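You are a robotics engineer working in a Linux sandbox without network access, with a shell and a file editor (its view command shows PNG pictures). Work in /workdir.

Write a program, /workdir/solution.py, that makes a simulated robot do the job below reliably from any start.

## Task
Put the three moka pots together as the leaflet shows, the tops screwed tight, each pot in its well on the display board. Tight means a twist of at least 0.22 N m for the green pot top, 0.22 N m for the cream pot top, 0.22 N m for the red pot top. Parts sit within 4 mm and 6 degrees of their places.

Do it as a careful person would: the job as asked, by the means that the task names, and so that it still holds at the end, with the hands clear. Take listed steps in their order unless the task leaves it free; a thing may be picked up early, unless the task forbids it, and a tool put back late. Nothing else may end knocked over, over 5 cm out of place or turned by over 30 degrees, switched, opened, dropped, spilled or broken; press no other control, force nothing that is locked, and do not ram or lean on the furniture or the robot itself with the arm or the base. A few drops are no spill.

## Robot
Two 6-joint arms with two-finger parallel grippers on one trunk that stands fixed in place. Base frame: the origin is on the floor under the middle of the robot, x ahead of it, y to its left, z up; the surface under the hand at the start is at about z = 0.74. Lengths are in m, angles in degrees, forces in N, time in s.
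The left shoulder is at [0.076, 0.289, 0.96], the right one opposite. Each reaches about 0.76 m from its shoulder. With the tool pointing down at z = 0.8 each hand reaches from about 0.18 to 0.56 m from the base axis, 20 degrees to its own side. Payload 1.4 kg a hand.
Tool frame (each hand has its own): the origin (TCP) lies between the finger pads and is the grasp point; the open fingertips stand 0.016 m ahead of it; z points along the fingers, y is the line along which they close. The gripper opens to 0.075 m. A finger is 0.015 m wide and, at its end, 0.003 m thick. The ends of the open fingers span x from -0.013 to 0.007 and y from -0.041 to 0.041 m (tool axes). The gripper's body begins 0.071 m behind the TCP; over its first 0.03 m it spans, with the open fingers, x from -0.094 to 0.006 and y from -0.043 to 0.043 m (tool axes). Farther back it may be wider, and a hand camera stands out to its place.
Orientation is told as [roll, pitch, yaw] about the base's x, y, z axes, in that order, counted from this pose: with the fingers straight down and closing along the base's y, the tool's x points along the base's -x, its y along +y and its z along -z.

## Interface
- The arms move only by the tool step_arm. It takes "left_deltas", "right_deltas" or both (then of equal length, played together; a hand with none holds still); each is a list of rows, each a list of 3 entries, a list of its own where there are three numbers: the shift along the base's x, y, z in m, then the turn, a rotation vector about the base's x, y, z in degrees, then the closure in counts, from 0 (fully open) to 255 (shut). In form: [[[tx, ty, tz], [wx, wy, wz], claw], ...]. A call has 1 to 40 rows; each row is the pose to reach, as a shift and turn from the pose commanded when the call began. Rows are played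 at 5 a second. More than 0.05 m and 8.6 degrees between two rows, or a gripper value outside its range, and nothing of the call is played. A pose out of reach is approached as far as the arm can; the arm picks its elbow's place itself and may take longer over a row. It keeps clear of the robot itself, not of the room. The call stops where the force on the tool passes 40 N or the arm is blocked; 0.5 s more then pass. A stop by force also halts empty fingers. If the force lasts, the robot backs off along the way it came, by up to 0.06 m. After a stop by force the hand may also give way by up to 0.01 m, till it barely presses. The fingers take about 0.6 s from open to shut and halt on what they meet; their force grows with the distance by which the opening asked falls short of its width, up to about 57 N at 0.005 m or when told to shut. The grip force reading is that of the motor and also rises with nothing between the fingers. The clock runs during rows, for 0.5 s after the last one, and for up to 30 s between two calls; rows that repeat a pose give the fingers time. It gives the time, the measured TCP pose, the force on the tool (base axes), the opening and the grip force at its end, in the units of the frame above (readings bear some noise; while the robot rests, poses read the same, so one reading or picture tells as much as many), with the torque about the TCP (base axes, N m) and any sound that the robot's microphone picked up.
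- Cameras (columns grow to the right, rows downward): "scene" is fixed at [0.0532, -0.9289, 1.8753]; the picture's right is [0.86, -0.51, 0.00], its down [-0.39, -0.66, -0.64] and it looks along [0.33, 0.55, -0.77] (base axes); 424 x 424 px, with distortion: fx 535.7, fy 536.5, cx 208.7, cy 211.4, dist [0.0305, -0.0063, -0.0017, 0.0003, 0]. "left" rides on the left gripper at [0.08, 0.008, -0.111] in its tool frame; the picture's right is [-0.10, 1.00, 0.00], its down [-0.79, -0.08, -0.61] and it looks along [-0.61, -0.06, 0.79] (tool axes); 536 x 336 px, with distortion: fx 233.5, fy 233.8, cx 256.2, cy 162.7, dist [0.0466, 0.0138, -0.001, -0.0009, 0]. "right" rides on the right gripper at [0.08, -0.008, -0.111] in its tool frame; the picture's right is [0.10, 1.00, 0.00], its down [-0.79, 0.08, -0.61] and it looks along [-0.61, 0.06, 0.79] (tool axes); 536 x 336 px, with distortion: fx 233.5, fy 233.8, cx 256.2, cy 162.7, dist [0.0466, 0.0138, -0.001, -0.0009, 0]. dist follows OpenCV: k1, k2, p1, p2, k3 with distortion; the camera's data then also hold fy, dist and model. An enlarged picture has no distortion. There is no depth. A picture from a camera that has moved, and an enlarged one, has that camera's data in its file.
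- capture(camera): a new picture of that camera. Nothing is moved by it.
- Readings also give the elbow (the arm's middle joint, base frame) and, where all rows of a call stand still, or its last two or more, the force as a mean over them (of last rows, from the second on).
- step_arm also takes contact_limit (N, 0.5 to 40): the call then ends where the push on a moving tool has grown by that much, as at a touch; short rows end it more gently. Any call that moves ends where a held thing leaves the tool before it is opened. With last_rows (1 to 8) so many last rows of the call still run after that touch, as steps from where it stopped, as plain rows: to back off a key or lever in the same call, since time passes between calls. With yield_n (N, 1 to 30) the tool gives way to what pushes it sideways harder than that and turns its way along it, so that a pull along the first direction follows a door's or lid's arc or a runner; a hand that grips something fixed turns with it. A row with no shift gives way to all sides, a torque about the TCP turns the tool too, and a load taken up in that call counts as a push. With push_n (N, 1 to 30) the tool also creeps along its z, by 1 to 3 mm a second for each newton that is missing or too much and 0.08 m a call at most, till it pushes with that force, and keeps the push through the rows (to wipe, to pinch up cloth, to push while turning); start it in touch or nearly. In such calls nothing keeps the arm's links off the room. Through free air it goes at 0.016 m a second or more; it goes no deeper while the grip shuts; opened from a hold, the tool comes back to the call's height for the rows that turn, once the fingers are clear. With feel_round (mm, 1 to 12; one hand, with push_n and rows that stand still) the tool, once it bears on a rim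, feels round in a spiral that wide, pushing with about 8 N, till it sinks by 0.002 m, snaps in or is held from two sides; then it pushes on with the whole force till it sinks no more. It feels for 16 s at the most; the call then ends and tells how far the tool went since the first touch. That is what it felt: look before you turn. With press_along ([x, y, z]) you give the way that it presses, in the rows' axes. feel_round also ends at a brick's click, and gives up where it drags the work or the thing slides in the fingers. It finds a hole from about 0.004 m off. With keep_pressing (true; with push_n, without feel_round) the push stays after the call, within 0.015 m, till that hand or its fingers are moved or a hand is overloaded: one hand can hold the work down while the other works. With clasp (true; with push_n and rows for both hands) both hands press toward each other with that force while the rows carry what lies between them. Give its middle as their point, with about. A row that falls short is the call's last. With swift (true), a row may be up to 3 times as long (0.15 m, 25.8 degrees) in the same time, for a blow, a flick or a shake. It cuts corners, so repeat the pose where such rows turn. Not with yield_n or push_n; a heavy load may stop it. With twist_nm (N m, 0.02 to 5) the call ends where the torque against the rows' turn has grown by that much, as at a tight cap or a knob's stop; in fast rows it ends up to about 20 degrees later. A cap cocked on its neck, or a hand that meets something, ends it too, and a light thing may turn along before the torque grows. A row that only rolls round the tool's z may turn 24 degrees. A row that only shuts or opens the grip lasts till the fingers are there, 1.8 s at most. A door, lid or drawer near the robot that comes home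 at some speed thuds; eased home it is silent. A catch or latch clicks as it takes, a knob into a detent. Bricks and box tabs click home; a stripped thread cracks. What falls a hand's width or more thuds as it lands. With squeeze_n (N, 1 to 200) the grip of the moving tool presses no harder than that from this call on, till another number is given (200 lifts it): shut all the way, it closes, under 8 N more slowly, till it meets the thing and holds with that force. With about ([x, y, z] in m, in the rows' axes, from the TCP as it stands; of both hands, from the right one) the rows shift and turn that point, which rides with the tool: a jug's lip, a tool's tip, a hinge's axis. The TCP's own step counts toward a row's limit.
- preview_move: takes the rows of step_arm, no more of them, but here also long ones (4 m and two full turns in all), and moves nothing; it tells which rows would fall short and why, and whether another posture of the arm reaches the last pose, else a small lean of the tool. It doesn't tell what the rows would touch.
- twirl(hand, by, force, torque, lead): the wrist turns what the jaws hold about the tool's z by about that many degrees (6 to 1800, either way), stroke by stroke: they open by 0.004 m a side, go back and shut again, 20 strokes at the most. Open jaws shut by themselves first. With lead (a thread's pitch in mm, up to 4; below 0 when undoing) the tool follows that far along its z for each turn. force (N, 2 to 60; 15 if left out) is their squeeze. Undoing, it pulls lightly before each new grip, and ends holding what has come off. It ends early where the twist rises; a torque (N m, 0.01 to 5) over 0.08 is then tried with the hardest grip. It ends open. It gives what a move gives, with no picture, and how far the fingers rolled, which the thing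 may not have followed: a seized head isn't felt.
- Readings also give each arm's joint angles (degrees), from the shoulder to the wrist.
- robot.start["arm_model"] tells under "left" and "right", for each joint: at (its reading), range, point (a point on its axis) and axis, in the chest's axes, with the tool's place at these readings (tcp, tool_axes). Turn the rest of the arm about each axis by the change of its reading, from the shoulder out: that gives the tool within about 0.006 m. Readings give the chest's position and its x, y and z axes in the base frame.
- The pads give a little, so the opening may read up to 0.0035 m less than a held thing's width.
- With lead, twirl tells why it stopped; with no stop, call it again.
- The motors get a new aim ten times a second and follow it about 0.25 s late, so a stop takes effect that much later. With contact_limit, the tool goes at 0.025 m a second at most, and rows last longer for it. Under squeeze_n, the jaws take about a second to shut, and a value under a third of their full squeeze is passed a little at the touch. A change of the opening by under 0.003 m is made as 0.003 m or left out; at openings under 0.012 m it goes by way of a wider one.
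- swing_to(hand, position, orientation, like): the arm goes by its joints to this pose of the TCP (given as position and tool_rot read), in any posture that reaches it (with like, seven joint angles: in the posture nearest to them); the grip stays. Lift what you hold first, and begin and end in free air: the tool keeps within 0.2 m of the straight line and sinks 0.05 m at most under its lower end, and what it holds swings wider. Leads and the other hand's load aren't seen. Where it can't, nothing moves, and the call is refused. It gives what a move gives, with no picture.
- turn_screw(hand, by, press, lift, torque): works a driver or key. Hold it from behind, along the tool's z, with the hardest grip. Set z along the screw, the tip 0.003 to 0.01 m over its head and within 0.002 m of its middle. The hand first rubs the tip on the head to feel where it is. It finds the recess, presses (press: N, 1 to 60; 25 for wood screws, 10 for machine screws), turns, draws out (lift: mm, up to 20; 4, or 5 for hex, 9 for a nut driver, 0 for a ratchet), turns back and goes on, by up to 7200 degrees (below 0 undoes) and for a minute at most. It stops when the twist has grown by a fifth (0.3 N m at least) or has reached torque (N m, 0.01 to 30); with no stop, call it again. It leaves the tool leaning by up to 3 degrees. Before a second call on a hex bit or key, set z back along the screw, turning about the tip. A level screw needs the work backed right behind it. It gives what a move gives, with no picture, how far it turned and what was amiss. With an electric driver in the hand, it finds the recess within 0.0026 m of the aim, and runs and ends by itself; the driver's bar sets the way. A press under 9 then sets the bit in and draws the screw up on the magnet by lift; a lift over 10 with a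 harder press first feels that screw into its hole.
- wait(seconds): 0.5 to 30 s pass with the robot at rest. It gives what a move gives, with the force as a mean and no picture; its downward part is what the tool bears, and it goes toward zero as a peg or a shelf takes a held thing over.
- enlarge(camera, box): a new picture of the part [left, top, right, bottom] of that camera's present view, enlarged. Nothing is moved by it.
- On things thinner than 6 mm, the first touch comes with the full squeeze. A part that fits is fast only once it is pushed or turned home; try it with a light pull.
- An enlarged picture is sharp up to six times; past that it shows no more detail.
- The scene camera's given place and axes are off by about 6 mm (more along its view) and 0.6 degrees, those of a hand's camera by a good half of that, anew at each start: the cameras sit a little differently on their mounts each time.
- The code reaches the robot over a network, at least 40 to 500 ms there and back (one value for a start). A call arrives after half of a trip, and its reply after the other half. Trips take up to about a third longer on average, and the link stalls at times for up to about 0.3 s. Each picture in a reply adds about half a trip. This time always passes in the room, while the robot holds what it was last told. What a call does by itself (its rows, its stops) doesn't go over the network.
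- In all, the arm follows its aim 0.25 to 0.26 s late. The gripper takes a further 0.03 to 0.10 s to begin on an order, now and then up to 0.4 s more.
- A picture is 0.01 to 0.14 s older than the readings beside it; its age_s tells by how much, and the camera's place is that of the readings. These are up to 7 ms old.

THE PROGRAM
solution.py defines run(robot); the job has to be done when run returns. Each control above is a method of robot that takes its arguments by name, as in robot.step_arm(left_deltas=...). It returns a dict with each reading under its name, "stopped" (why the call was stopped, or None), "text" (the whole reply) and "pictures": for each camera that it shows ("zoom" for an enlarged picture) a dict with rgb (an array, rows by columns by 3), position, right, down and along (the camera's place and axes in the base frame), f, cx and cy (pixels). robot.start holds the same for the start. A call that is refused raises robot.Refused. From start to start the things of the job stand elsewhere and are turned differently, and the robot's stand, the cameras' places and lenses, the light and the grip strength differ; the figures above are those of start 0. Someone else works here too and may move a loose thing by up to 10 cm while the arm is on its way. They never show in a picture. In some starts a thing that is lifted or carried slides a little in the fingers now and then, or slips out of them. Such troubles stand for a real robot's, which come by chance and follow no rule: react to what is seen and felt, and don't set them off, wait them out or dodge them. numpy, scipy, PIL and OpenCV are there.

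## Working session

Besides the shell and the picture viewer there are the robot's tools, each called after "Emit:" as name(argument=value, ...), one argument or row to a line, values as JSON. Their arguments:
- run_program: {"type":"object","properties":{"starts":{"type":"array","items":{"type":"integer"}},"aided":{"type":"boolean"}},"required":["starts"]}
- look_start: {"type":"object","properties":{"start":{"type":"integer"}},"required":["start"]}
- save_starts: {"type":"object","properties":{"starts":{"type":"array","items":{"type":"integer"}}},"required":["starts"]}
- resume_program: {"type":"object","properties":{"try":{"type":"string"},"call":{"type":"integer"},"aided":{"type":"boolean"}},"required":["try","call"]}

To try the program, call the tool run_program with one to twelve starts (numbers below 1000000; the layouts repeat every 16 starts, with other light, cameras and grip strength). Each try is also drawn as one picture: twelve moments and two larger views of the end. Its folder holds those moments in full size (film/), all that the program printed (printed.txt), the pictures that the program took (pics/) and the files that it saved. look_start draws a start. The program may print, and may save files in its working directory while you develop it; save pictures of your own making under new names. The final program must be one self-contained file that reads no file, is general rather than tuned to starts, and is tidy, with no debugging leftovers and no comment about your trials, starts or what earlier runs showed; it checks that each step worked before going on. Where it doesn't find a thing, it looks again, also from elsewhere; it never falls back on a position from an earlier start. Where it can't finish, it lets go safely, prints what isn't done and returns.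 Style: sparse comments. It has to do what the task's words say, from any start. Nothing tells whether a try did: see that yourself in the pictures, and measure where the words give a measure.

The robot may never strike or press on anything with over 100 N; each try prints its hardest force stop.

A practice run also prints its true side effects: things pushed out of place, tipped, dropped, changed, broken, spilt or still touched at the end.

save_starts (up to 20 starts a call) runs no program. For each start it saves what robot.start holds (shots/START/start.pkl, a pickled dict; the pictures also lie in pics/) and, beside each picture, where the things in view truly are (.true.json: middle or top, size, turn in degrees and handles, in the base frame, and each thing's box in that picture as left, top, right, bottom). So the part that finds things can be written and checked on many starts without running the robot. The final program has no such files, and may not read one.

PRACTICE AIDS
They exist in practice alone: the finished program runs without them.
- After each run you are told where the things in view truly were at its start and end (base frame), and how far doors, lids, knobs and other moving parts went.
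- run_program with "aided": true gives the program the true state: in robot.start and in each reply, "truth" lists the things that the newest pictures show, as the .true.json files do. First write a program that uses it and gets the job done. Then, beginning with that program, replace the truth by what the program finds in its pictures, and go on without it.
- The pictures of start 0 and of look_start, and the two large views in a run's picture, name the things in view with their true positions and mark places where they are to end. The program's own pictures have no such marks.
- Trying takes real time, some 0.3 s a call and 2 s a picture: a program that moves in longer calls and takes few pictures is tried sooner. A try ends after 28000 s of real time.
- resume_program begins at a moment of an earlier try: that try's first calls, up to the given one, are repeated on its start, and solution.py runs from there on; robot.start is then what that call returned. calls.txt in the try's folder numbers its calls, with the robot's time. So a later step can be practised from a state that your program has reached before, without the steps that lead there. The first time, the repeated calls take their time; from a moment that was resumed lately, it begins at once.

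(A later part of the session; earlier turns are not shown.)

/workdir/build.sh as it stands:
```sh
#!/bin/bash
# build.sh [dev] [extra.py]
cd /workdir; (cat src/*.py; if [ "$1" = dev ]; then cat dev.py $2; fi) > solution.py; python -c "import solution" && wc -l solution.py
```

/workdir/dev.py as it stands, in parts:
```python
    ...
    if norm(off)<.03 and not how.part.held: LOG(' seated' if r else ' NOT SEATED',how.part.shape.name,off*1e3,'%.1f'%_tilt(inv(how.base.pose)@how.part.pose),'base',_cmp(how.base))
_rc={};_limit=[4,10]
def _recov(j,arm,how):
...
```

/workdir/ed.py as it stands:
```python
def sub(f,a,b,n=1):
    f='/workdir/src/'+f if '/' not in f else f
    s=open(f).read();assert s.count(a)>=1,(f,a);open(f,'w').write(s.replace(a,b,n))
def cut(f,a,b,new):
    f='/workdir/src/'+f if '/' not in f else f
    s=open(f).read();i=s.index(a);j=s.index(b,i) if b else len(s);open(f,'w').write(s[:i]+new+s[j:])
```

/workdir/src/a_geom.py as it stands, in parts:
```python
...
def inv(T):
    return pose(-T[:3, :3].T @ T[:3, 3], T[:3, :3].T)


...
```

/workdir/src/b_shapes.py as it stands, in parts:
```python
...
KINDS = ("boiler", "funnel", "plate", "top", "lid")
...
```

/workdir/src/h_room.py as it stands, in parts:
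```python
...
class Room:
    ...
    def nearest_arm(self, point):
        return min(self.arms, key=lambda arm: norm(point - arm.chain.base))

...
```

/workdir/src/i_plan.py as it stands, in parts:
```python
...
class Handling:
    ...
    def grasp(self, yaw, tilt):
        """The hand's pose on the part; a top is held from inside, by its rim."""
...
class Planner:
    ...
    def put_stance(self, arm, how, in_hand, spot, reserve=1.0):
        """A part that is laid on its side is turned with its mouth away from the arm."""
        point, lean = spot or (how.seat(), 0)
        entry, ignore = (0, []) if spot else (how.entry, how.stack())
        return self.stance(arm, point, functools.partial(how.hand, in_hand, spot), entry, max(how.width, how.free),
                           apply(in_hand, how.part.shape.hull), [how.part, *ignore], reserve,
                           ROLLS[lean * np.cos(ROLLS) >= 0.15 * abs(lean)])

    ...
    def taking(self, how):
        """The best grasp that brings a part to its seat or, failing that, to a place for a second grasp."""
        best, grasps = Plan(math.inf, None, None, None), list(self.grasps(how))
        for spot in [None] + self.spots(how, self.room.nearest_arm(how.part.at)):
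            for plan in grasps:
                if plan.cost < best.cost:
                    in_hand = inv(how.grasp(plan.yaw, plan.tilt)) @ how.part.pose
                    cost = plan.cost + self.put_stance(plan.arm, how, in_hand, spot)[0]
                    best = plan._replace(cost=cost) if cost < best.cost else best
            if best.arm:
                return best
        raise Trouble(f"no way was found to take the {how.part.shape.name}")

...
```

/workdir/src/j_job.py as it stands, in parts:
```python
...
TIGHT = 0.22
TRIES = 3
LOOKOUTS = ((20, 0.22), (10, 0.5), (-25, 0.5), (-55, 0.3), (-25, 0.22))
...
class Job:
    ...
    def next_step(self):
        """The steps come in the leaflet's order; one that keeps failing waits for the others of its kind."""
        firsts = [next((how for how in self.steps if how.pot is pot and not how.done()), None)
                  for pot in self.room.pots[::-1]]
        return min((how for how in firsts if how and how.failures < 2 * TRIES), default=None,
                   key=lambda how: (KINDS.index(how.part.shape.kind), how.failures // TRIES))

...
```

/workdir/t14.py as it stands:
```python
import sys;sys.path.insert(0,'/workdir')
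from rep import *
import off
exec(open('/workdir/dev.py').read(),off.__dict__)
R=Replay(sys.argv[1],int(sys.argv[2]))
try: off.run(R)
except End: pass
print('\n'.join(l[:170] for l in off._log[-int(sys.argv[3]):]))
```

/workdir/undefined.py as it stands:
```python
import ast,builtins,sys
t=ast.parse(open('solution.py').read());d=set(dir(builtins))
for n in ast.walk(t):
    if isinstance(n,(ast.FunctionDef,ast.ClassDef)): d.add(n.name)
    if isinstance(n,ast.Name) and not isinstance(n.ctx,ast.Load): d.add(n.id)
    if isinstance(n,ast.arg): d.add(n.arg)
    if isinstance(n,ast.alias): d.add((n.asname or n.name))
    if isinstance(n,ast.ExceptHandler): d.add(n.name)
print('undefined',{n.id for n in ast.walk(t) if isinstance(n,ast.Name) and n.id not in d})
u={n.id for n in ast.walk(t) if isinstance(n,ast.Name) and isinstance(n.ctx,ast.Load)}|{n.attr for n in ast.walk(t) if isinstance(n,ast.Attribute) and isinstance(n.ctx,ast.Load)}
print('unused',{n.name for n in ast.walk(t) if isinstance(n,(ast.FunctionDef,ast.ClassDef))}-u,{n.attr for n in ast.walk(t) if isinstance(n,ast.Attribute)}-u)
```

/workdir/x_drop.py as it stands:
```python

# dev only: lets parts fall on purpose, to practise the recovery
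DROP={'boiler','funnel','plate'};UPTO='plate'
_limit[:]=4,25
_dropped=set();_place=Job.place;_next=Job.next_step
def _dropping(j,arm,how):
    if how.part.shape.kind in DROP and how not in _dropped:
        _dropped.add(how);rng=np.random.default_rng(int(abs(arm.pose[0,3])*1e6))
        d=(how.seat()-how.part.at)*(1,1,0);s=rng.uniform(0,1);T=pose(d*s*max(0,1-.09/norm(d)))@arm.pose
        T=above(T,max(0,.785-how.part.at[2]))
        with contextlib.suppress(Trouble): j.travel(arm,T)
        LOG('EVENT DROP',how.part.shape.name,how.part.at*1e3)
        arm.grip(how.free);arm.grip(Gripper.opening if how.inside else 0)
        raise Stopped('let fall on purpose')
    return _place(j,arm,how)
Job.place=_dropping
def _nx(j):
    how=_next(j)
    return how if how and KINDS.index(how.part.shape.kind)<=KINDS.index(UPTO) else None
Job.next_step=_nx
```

```bash
cd /workdir && cat > tmp/e.py <<'E'
from ed import *
sub('src/i_plan.py','''        for spot in [None] + self.spots(how, self.room.nearest_arm(how.part.at)):
''','''        straight, spots = inv(how.grasp(0, 0)) @ how.part.pose, []
        if any(self.put_stance(arm, how, straight, None)[0] < math.inf for arm in self.room.arms):
            spots = self.spots(how, self.room.nearest_arm(how.part.at))
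        for spot in [None, *spots]:
''')
sub('src/j_job.py','''        """The steps come in the leaflet's order; one that keeps failing waits for the others of its kind."""
''','''        """The steps come in the leaflet's order; one that keeps failing waits for the other pots."""
''')
sub('src/j_job.py','''how.failures < 2 * TRIES), default=None,
                   key=lambda how: (KINDS.index(how.part.shape.kind), how.failures // TRIES))''','''how.failures < 3 * TRIES), default=None,
                   key=lambda how: (how.failures >= 2 * TRIES, KINDS.index(how.part.shape.kind), how.failures >= TRIES))''')
sub('src/j_job.py','TRIES = 3','TRIES = 2')
sub('dev.py','_limit=[4,10]','_limit=[6,12]')
sub('x_drop.py','_limit[:]=4,25','_limit[:]=5,25')
E
PYTHONPATH=. python tmp/e.py; cd tmp; for a in "025_start64 35" "025_start66 37" "025_start69 30"; do (python ../t14.py $a 4 > "o_${a// /_}.txt" 2>&1 &) ; done; sleep 200; tail -n 5 o_025*
```

```text
==> o_025_start64_35.txt <==
  File "/workdir/src/j_job.py", line 306, in run
    stage()
    ~~~~~^^
  File 
#52 p28 t107 END cpu 87 ['small boiler [188.9  64.4 -12. ] tilt 0 yaw 62', 'small funnel [ 270.9 -235.6  -21.2] tilt 0 yaw -1', 'small plate [116.9 -67.6 -44.4] tilt 0 ya

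==> o_025_start66_37.txt <==

==> o_025_start69_30.txt <==
  File "/workdir/src/j_job.py", line 306, in run
    stage()
    ~~~~~^^
  File 
#46 p23 t111 END cpu 91 ['small boiler [147.8  88.1 -12. ] tilt 0 yaw -8', 'small funnel [ 233.8 -228.9  -21.2] tilt 0 yaw 19', 'small plate [132.8 -64.9 -44.4] tilt 0 yaTraceback (most recent call last):
  File "/workdir/tmp/e.py", line 15, in <module>
    sub('dev.py','_limit=[4,10]','_limit=[6,12]')
    ~~~^^^^^^^^^^^^^^^^^^^^^^^^^^^^^^^^^^^^^^^^^^
  File "/workdir/ed.py", line 3, in sub
    s=open(f).read();assert s.count(a)>=1,(f,a);open(f,'w').write(s.replace(a,b,n))
      ~~~~^^^
FileNotFoundError: [Errno 2] No such file or directory: '/workdir/src/dev.py'
```

```bash
cd /workdir && pkill -f t14.py; sed -i 's/_limit=\[4,10\]/_limit=[6,12]/' dev.py && sed -i 's/_limit\[:\]=4,25/_limit[:]=5,25/' x_drop.py && sed -i "s#^R=Replay#if os.environ.get('X'): exec(open('/workdir/'+os.environ['X']).read(),off.__dict__)\nR=Replay#" t14.py; nproc; cd tmp; for a in "025_start64 35" "025_start66 37" "025_start69 30"; do OMP_NUM_THREADS=1 OPENBLAS_NUM_THREADS=1 X=x_drop.py python ../t14.py $a 4 > "o_${a// /_}.txt" 2>&1 & done; wait; tail -n 5 o_025*
```

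```text
2
==> o_025_start64_35.txt <==
large boiler: no way was found to take the large boiler
#71 p35 t128 scores 0.41 d3 t35; 0.27 d163 t101; 0.27 d163 t101;
#71 p35 t128 TROUBLE in taking no way was found to take the large boiler
#71 p35 t128 RECOVER
#73 p35 t165 PICK medium boiler right tilt 15 yaw 58 cost 18

==> o_025_start66_37.txt <==
large boiler: let fall on purpose
#55 p29 t104 FIND [ 367.2  130.7  740. ]
#72 p37 t121 retrieve True large boiler [ 371.2  188.8  750.2] tilt 16.0 yaw 29 | err [-19.8  12.8  14.2] tilt 16 yaw -79
#72 p37 t121 scores 0.66 d24 t18; 0.63 d26 t18; 0.48 d30 t18;
#72 p37 t121 PICK large boiler left tilt 15 yaw 20 cost 19

==> o_025_start69_30.txt <==
large boiler: let fall on purpose
#49 p22 t116 FIND [ 408.3  125.9  740. ]
#66 p30 t138 retrieve True large boiler [ 396.9  125.6  750.6] tilt 12.5 yaw 163 | err [-4.1 -3.4 11.6] tilt 28 yaw 162
#66 p30 t138 scores 0.60 d9 t18; 0.58 d11 t18; 0.19 d196 t0;
#66 p30 t138 PICK large boiler right tilt 20 yaw 2 cost 42
```

```bash
cd /workdir && sed -i "s/^DROP=.*/DROP={'boiler','top','lid'};UPTO='lid'/" x_drop.py && ./build.sh dev x_drop.py && python undefined.py && python t16.py 2>&1 | tail -8
```

```text
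1901 solution.py
undefined set()
unused {'__getattr__'} {'told'}
Traceback (most recent call last):
  File "/workdir/t16.py", line 3, in <module>
    rng=np.random.default_rng(int(sys.argv[3]));kind=sys.argv[2]
                                  ~~~~~~~~^^^
IndexError: list index out of range
```

Emit:
run_program(
  starts=[70,71,72,73,74,75],
  aided=true,
)

```text
start 70: the program ran to its end; ended at 1320 s after 856 calls; force stops 0; side effects: none; picture: runs/026_start70/film.png
truly, at the start (base frame, m): beech display board middle [0.338, -0.11, 0.749], turned -89.0 degrees; small boiler middle [0.457, 0.161, 0.766], turned 128.0 degrees; small coffee funnel middle [0.569, -0.225, 0.762], turned -39.0 degrees; small filter plate middle [0.461, -0.04, 0.762], turned -90.0 degrees; green pot lid middle [0.311, -0.55, 0.754], turned -67.0 degrees; medium boiler middle [0.341, 0.149, 0.77], turned -31.0 degrees; medium coffee funnel middle [0.572, -0.033, 0.766], turned -175.0 degrees; medium filter plate middle [0.461, -0.12, 0.762], turned -90.0 degrees; cream pot lid middle [0.348, 0.311, 0.754], turned 3.0 degrees; large boiler middle [0.631, 0.213, 0.774], turned 80.0 degrees; large coffee funnel middle [0.535, -0.12, 0.776], turned -90.0 degrees; large filter plate middle [0.461, -0.2, 0.762], turned -90.0 degrees; red pot lid middle [0.47, 0.303, 0.754], turned -66.0 degrees; green pot top middle [0.529, -0.336, 0.773], turned -4.0 degrees; cream pot top middle [0.329, -0.418, 0.777], turned 0.0 degrees; red pot top middle [0.455, -0.533, 0.781], turned 27.0 degrees
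truly, at the end (base frame, m): beech display board middle [0.336, -0.11, 0.749], turned -89.0 degrees; small boiler middle [0.34, 0.026, 0.778], turned 26.0 degrees; green pot lid middle [0.34, 0.027, 0.869], turned -59.0 degrees; medium boiler middle [0.34, -0.105, 0.782], turned -169.0 degrees; cream pot lid middle [0.341, -0.104, 0.885], turned -54.0 degrees; large boiler middle [0.344, -0.239, 0.786], turned -41.0 degrees; red pot lid middle [0.345, -0.239, 0.901], turned -129.0 degrees; green pot top middle [0.34, 0.015, 0.827], turned -89.0 degrees; cream pot top middle [0.34, -0.116, 0.839], turned -89.0 degrees; red pot top middle [0.345, -0.249, 0.851], turned -86.0 degrees
large boiler: let fall on purpose
medium boiler: let fall on purpose
small boiler: let fall on purpose
red top: let fall on purpose
cream top: let fall on purpose
green top: let fall on purpose
red lid: let fall on purpose
red lid: stopped in row 3 (left hand): the held thing left the tool; the commanded pose is now the measured one
cream lid: let fall on purpose
green lid: let fall on purpose
all three pots are put together

start 71: the program ran to its end; ended at 1817 s after 906 calls; force stops 0; side effects: none; picture: runs/026_start71/film.png
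truly, at the start (base frame, m): beech display board middle [0.275, -0.072, 0.749], turned -94.0 degrees; small boiler middle [0.43, 0.15, 0.766], turned -70.0 degrees; small coffee funnel middle [0.479, -0.171, 0.768], turned -99.0 degrees; small filter plate middle [0.431, -0.001, 0.762], turned -99.0 degrees; green pot lid middle [0.256, -0.494, 0.754], turned 106.0 degrees; medium boiler middle [0.344, 0.286, 0.77], turned 150.0 degrees; medium coffee funnel middle [0.536, 0.084, 0.766], turned 102.0 degrees; medium filter plate middle [0.418, -0.08, 0.762], turned -99.0 degrees; cream pot lid middle [0.301, 0.397, 0.754], turned 118.0 degrees; large boiler middle [0.473, 0.315, 0.774], turned 108.0 degrees; large coffee funnel middle [0.541, 0.167, 0.77], turned -164.0 degrees; large filter plate middle [0.406, -0.159, 0.762], turned -99.0 degrees; red pot lid middle [0.441, 0.436, 0.754], turned 72.0 degrees; green pot top middle [0.393, -0.517, 0.773], turned -111.0 degrees; cream pot top middle [0.308, -0.375, 0.777], turned -180.0 degrees; red pot top middle [0.465, -0.3, 0.781], turned -1.0 degrees
truly, at the end (base frame, m): beech display board middle [0.274, -0.073, 0.749], turned -95.0 degrees; small boiler middle [0.29, 0.061, 0.778], turned -90.0 degrees; small filter plate middle [0.29, 0.062, 0.806], turned 164.0 degrees; green pot lid middle [0.256, -0.494, 0.754], turned 106.0 degrees; medium boiler middle [0.279, -0.069, 0.782], turned 139.0 degrees; cream pot lid middle [0.278, -0.069, 0.885], turned 135.0 degrees; large boiler middle [0.27, -0.204, 0.786], turned -45.0 degrees; red pot lid middle [0.271, -0.203, 0.901], turned -14.0 degrees; green pot top middle [0.388, -0.254, 0.765], turned -118.0 degrees; cream pot top middle [0.277, -0.08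, 0.839], turned -97.0 degrees; red pot top middle [0.269, -0.215, 0.851], turned -94.0 degrees
large boiler: let fall on purpose
medium boiler: let fall on purpose
small boiler: let fall on purpose
red top: let fall on purpose
cream top: let fall on purpose
green top: let fall on purpose
green top: the green top was not found
green top: the green top was not found
green top: the green top was not found
red lid: let fall on purpose
cream lid: let fall on purpose
green top: the green top was not found
not done: green top, green lid

start 72: the program ran to its end; ended at 1628 s after 910 calls; force stops 0; side effects: none; picture: runs/026_start72/film.png
truly, at the start (base frame, m): beech display board middle [0.291, -0.014, 0.749], turned -87.0 degrees; small boiler middle [0.373, 0.41, 0.766], turned 55.0 degrees; small coffee funnel middle [0.485, -0.1, 0.768], turned -90.0 degrees; small filter plate middle [0.411, 0.06, 0.762], turned -90.0 degrees; green pot lid middle [0.273, -0.433, 0.754], turned 165.0 degrees; medium boiler middle [0.244, 0.25, 0.77], turned -93.0 degrees; medium coffee funnel middle [0.485, 0.06, 0.772], turned -90.0 degrees; medium filter plate middle [0.411, -0.02, 0.762], turned -90.0 degrees; cream pot lid middle [0.255, 0.428, 0.754], turned 18.0 degrees; large boiler middle [0.371, 0.276, 0.774], turned -106.0 degrees; large coffee funnel middle [0.509, 0.182, 0.77], turned 100.0 degrees; large filter plate middle [0.411, -0.1, 0.762], turned -90.0 degrees; red pot lid middle [0.628, 0.324, 0.754], turned -149.0 degrees; green pot top middle [0.439, -0.204, 0.773], turned 13.0 degrees; cream pot top middle [0.29, -0.332, 0.777], turned 11.0 degrees; red pot top middle [0.457, -0.366, 0.781], turned -68.0 degrees
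truly, at the end (base frame, m): beech display board middle [0.29, -0.014, 0.749], turned -87.0 degrees; small boiler middle [0.288, 0.119, 0.778], turned -107.0 degrees; green pot lid middle [0.288, 0.119, 0.869], turned -94.0 degrees; medium boiler middle [0.295, -0.008, 0.782], turned -164.0 degrees; cream pot lid middle [0.295, -0.008, 0.885], turned -75.0 degrees; large boiler middle [0.302, -0.145, 0.786], turned -160.0 degrees; large filter plate middle [0.302, -0.145, 0.822], turned -107.0 degrees; red pot lid middle [0.628, 0.324, 0.754], turned -149.0 degrees; green pot top middle [0.288, 0.109, 0.827], turned -89.0 degrees; cream pot top middle [0.296, -0.019, 0.839], turned -85.0 degrees; red pot top middle [0.508, -0.333, 0.771], turned -101.0 degrees
large boiler: let fall on purpose
medium boiler: let fall on purpose
small boiler: let fall on purpose
red top: let fall on purpose
red top: the red top was not found
cream top: let fall on purpose
green top: let fall on purpose
green top: no free way was found for the right arm
red top: the red top was not found
red top: the red top was not found
cream lid: let fall on purpose
green lid: let fall on purpose
red top: the red top was not found
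not done: red top, red lid

start 73: the program ran to its end; ended at 1611 s after 852 calls; force stops 0; side effects: none; picture: runs/026_start73/film.png
truly, at the start (base frame, m): beech display board middle [0.247, 0.083, 0.749], turned -93.0 degrees; small boiler middle [0.573, 0.256, 0.766], turned 17.0 degrees; small coffee funnel middle [0.504, -0.092, 0.768], turned -86.0 degrees; small filter plate middle [0.419, 0.063, 0.762], turned -86.0 degrees; green pot lid middle [0.247, -0.44, 0.754], turned 3.0 degrees; medium boiler middle [0.334, 0.386, 0.77], turned -178.0 degrees; medium coffee funnel middle [0.493, 0.068, 0.772], turned -86.0 degrees; medium filter plate middle [0.424, -0.017, 0.762], turned -86.0 degrees; cream pot lid middle [0.223, 0.388, 0.754], turned -76.0 degrees; large boiler middle [0.412, 0.249, 0.774], turned 157.0 degrees; large coffee funnel middle [0.498, -0.012, 0.776], turned -86.0 degrees; large filter plate middle [0.43, -0.097, 0.762], turned -86.0 degrees; red pot lid middle [0.478, 0.368, 0.754], turned -22.0 degrees; green pot top middle [0.447, -0.245, 0.773], turned 3.0 degrees; cream pot top middle [0.261, -0.237, 0.777], turned 13.0 degrees; red pot top middle [0.398, -0.416, 0.781], turned 140.0 degrees
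truly, at the end (base frame, m): beech display board middle [0.246, 0.083, 0.749], turned -93.0 degrees; small boiler middle [0.257, 0.218, 0.778], turned -85.0 degrees; green pot lid middle [0.258, 0.218, 0.869], turned 153.0 degrees; medium boiler middle [0.25, 0.088, 0.782], turned -58.0 degrees; cream pot lid middle [0.25, 0.088, 0.885], turned 169.0 degrees; large boiler middle [0.242, -0.047, 0.786], turned -143.0 degrees; red pot lid middle [0.242, -0.047, 0.901], turned -24.0 degrees; green pot top middle [0.256, 0.207, 0.827], turned -94.0 degrees; cream pot top middle [0.249, 0.078, 0.839], turned -94.0 degrees; red pot top middle [0.242, -0.058, 0.851], turned -91.0 degrees
large boiler: let fall on purpose
medium boiler: let fall on purpose
small boiler: let fall on purpose
red top: let fall on purpose
cream top: let fall on purpose
green top: let fall on purpose
red lid: let fall on purpose
cream lid: let fall on purpose
green lid: let fall on purpose
all three pots are put together

start 74: the program ran to its end; ended at 1091 s after 525 calls; force stops 0; side effects: none; picture: runs/026_start74/film.png
truly, at the start (base frame, m): beech display board middle [0.316, -0.137, 0.749], turned 93.0 degrees; small boiler middle [0.475, 0.18, 0.766], turned 158.0 degrees; small coffee funnel middle [0.53, -0.127, 0.768], turned -83.0 degrees; small filter plate middle [0.436, 0.022, 0.762], turned -83.0 degrees; green pot lid middle [0.427, -0.495, 0.754], turned -40.0 degrees; medium boiler middle [0.67, 0.159, 0.77], turned 126.0 degrees; medium coffee funnel middle [0.509, 0.032, 0.772], turned -83.0 degrees; medium filter plate middle [0.446, -0.057, 0.762], turned -83.0 degrees; cream pot lid middle [0.325, 0.319, 0.754], turned -42.0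 degrees; large boiler middle [0.282, 0.183, 0.774], turned 113.0 degrees; large coffee funnel middle [0.519, -0.048, 0.776], turned -83.0 degrees; large filter plate middle [0.456, -0.136, 0.762], turned -83.0 degrees; red pot lid middle [0.449, 0.329, 0.754], turned -178.0 degrees; green pot top middle [0.483, -0.307, 0.773], turned -171.0 degrees; cream pot top middle [0.307, -0.388, 0.777], turned -174.0 degrees; red pot top middle [0.575, -0.464, 0.781], turned -75.0 degrees
truly, at the end (base frame, m): beech display board middle [0.316, -0.137, 0.749], turned 93.0 degrees; small boiler middle [0.337, -0.271, 0.785], turned -170.0 degrees; small coffee funnel middle [0.525, -0.135, 0.768], turned -84.0 degrees; small filter plate middle [0.434, 0.016, 0.762], turned -84.0 degrees; green pot lid middle [0.427, -0.495, 0.754], turned -40.0 degrees; medium boiler middle [0.312, -0.142, 0.782], turned 160.0 degrees; medium coffee funnel middle [0.312, -0.142, 0.787], turned -92.0 degrees; medium filter plate middle [0.472, -0.084, 0.754], turned -96.0 degrees; cream pot lid middle [0.325, 0.319, 0.754], turned -42.0 degrees; large boiler middle [0.304, -0.007, 0.786], turned 102.0 degrees; large coffee funnel middle [0.516, -0.056, 0.776], turned -140.0 degrees; large filter plate middle [0.452, -0.143, 0.762], turned -83.0 degrees; red pot lid middle [0.449, 0.329, 0.754], turned -178.0 degrees; green pot top middle [0.483, -0.307, 0.773], turned -171.0 degrees; cream pot top middle [0.307, -0.388, 0.777], turned -174.0 degrees; red pot top middle [0.575, -0.464, 0.781], turned -75.0 degrees
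large boiler: let fall on purpose
medium boiler: let fall on purpose
small boiler: let fall on purpose
small boiler: the small boiler is not where it was
small boiler: the fingers missed the small boiler
small boiler: the fingers missed the small boiler
large funnel: the fingers missed the large funnel
large funnel: the fingers missed the large funnel
large funnel: the fingers missed the large funnel
large funnel: the fingers missed the large funnel
medium plate: the medium plate is not where it was
medium plate: no way was found to take the medium plate
medium plate: no way was found to take the medium plate
medium plate: no way was found to take the medium plate
small boiler: the fingers missed the small boiler
large funnel: the fingers missed the large funnel
medium plate: no way was found to take the medium plate
not done: small boiler, large funnel, small funnel, large plate, medium plate, small plate, red top, cream top, green top, red lid, cream lid, green lid

start 75: the program ran to its end; ended at 1301 s after 741 calls; force stops 1, the hardest at 43 N; side effects: mo large top is still touched; picture: runs/026_start75/film.png
truly, at the start (base frame, m): beech display board middle [0.337, -0.049, 0.749], turned -85.0 degrees; small boiler middle [0.507, 0.229, 0.766], turned -8.0 degrees; small coffee funnel middle [0.559, -0.157, 0.768], turned -90.0 degrees; small filter plate middle [0.484, 0.002, 0.762], turned -90.0 degrees; green pot lid middle [0.482, -0.472, 0.754], turned 108.0 degrees; medium boiler middle [0.387, 0.238, 0.77], turned -82.0 degrees; medium coffee funnel middle [0.558, 0.003, 0.772], turned -90.0 degrees; medium filter plate middle [0.485, -0.078, 0.762], turned -90.0 degrees; cream pot lid middle [0.285, 0.294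, 0.754], turned -115.0 degrees; large boiler middle [0.486, 0.127, 0.774], turned -102.0 degrees; large coffee funnel middle [0.559, -0.077, 0.776], turned -90.0 degrees; large filter plate middle [0.485, -0.158, 0.762], turned -90.0 degrees; red pot lid middle [0.511, 0.394, 0.754], turned 125.0 degrees; green pot top middle [0.498, -0.261, 0.773], turned -15.0 degrees; cream pot top middle [0.307, -0.333, 0.777], turned 147.0 degrees; red pot top middle [0.555, -0.352, 0.781], turned 1.0 degrees
truly, at the end (base frame, m): beech display board middle [0.337, -0.049, 0.749], turned -85.0 degrees; small boiler middle [0.328, 0.084, 0.778], turned -27.0 degrees; small filter plate middle [0.326, 0.084, 0.806], turned -91.0 degrees; green pot lid middle [0.482, -0.472, 0.754], turned 108.0 degrees; medium boiler middle [0.342, -0.043, 0.782], turned 62.0 degrees; cream pot lid middle [0.343, -0.043, 0.885], turned -54.0 degrees; large boiler middle [0.355, -0.178, 0.786], turned -99.0 degrees; large filter plate middle [0.354, -0.179, 0.822], turned -166.0 degrees; red pot lid middle [0.511, 0.394, 0.754], turned 125.0 degrees; green pot top middle [0.499, -0.261, 0.773], turned -15.0 degrees; cream pot top middle [0.343, -0.054, 0.839], turned -84.0 degrees; red pot top middle [0.183, -0.145, 0.75], turned -40.0 degrees
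large boiler: let fall on purpose
medium boiler: let fall on purpose
medium boiler: the medium boiler is not where it was
small boiler: let fall on purpose
red top: let fall on purpose
red top: the red top was not found
cream top: let fall on purpose
green top: no way was found to take the green top
green top: no way was found to take the green top
red top: the red top was not found
red top: the red top was not found
green top: no way was found to take the green top
green top: no way was found to take the green top
cream lid: let fall on purpose
red top: the red top was not found
green top: no way was found to take the green top
not done: red top, green top, red lid, green lid
```

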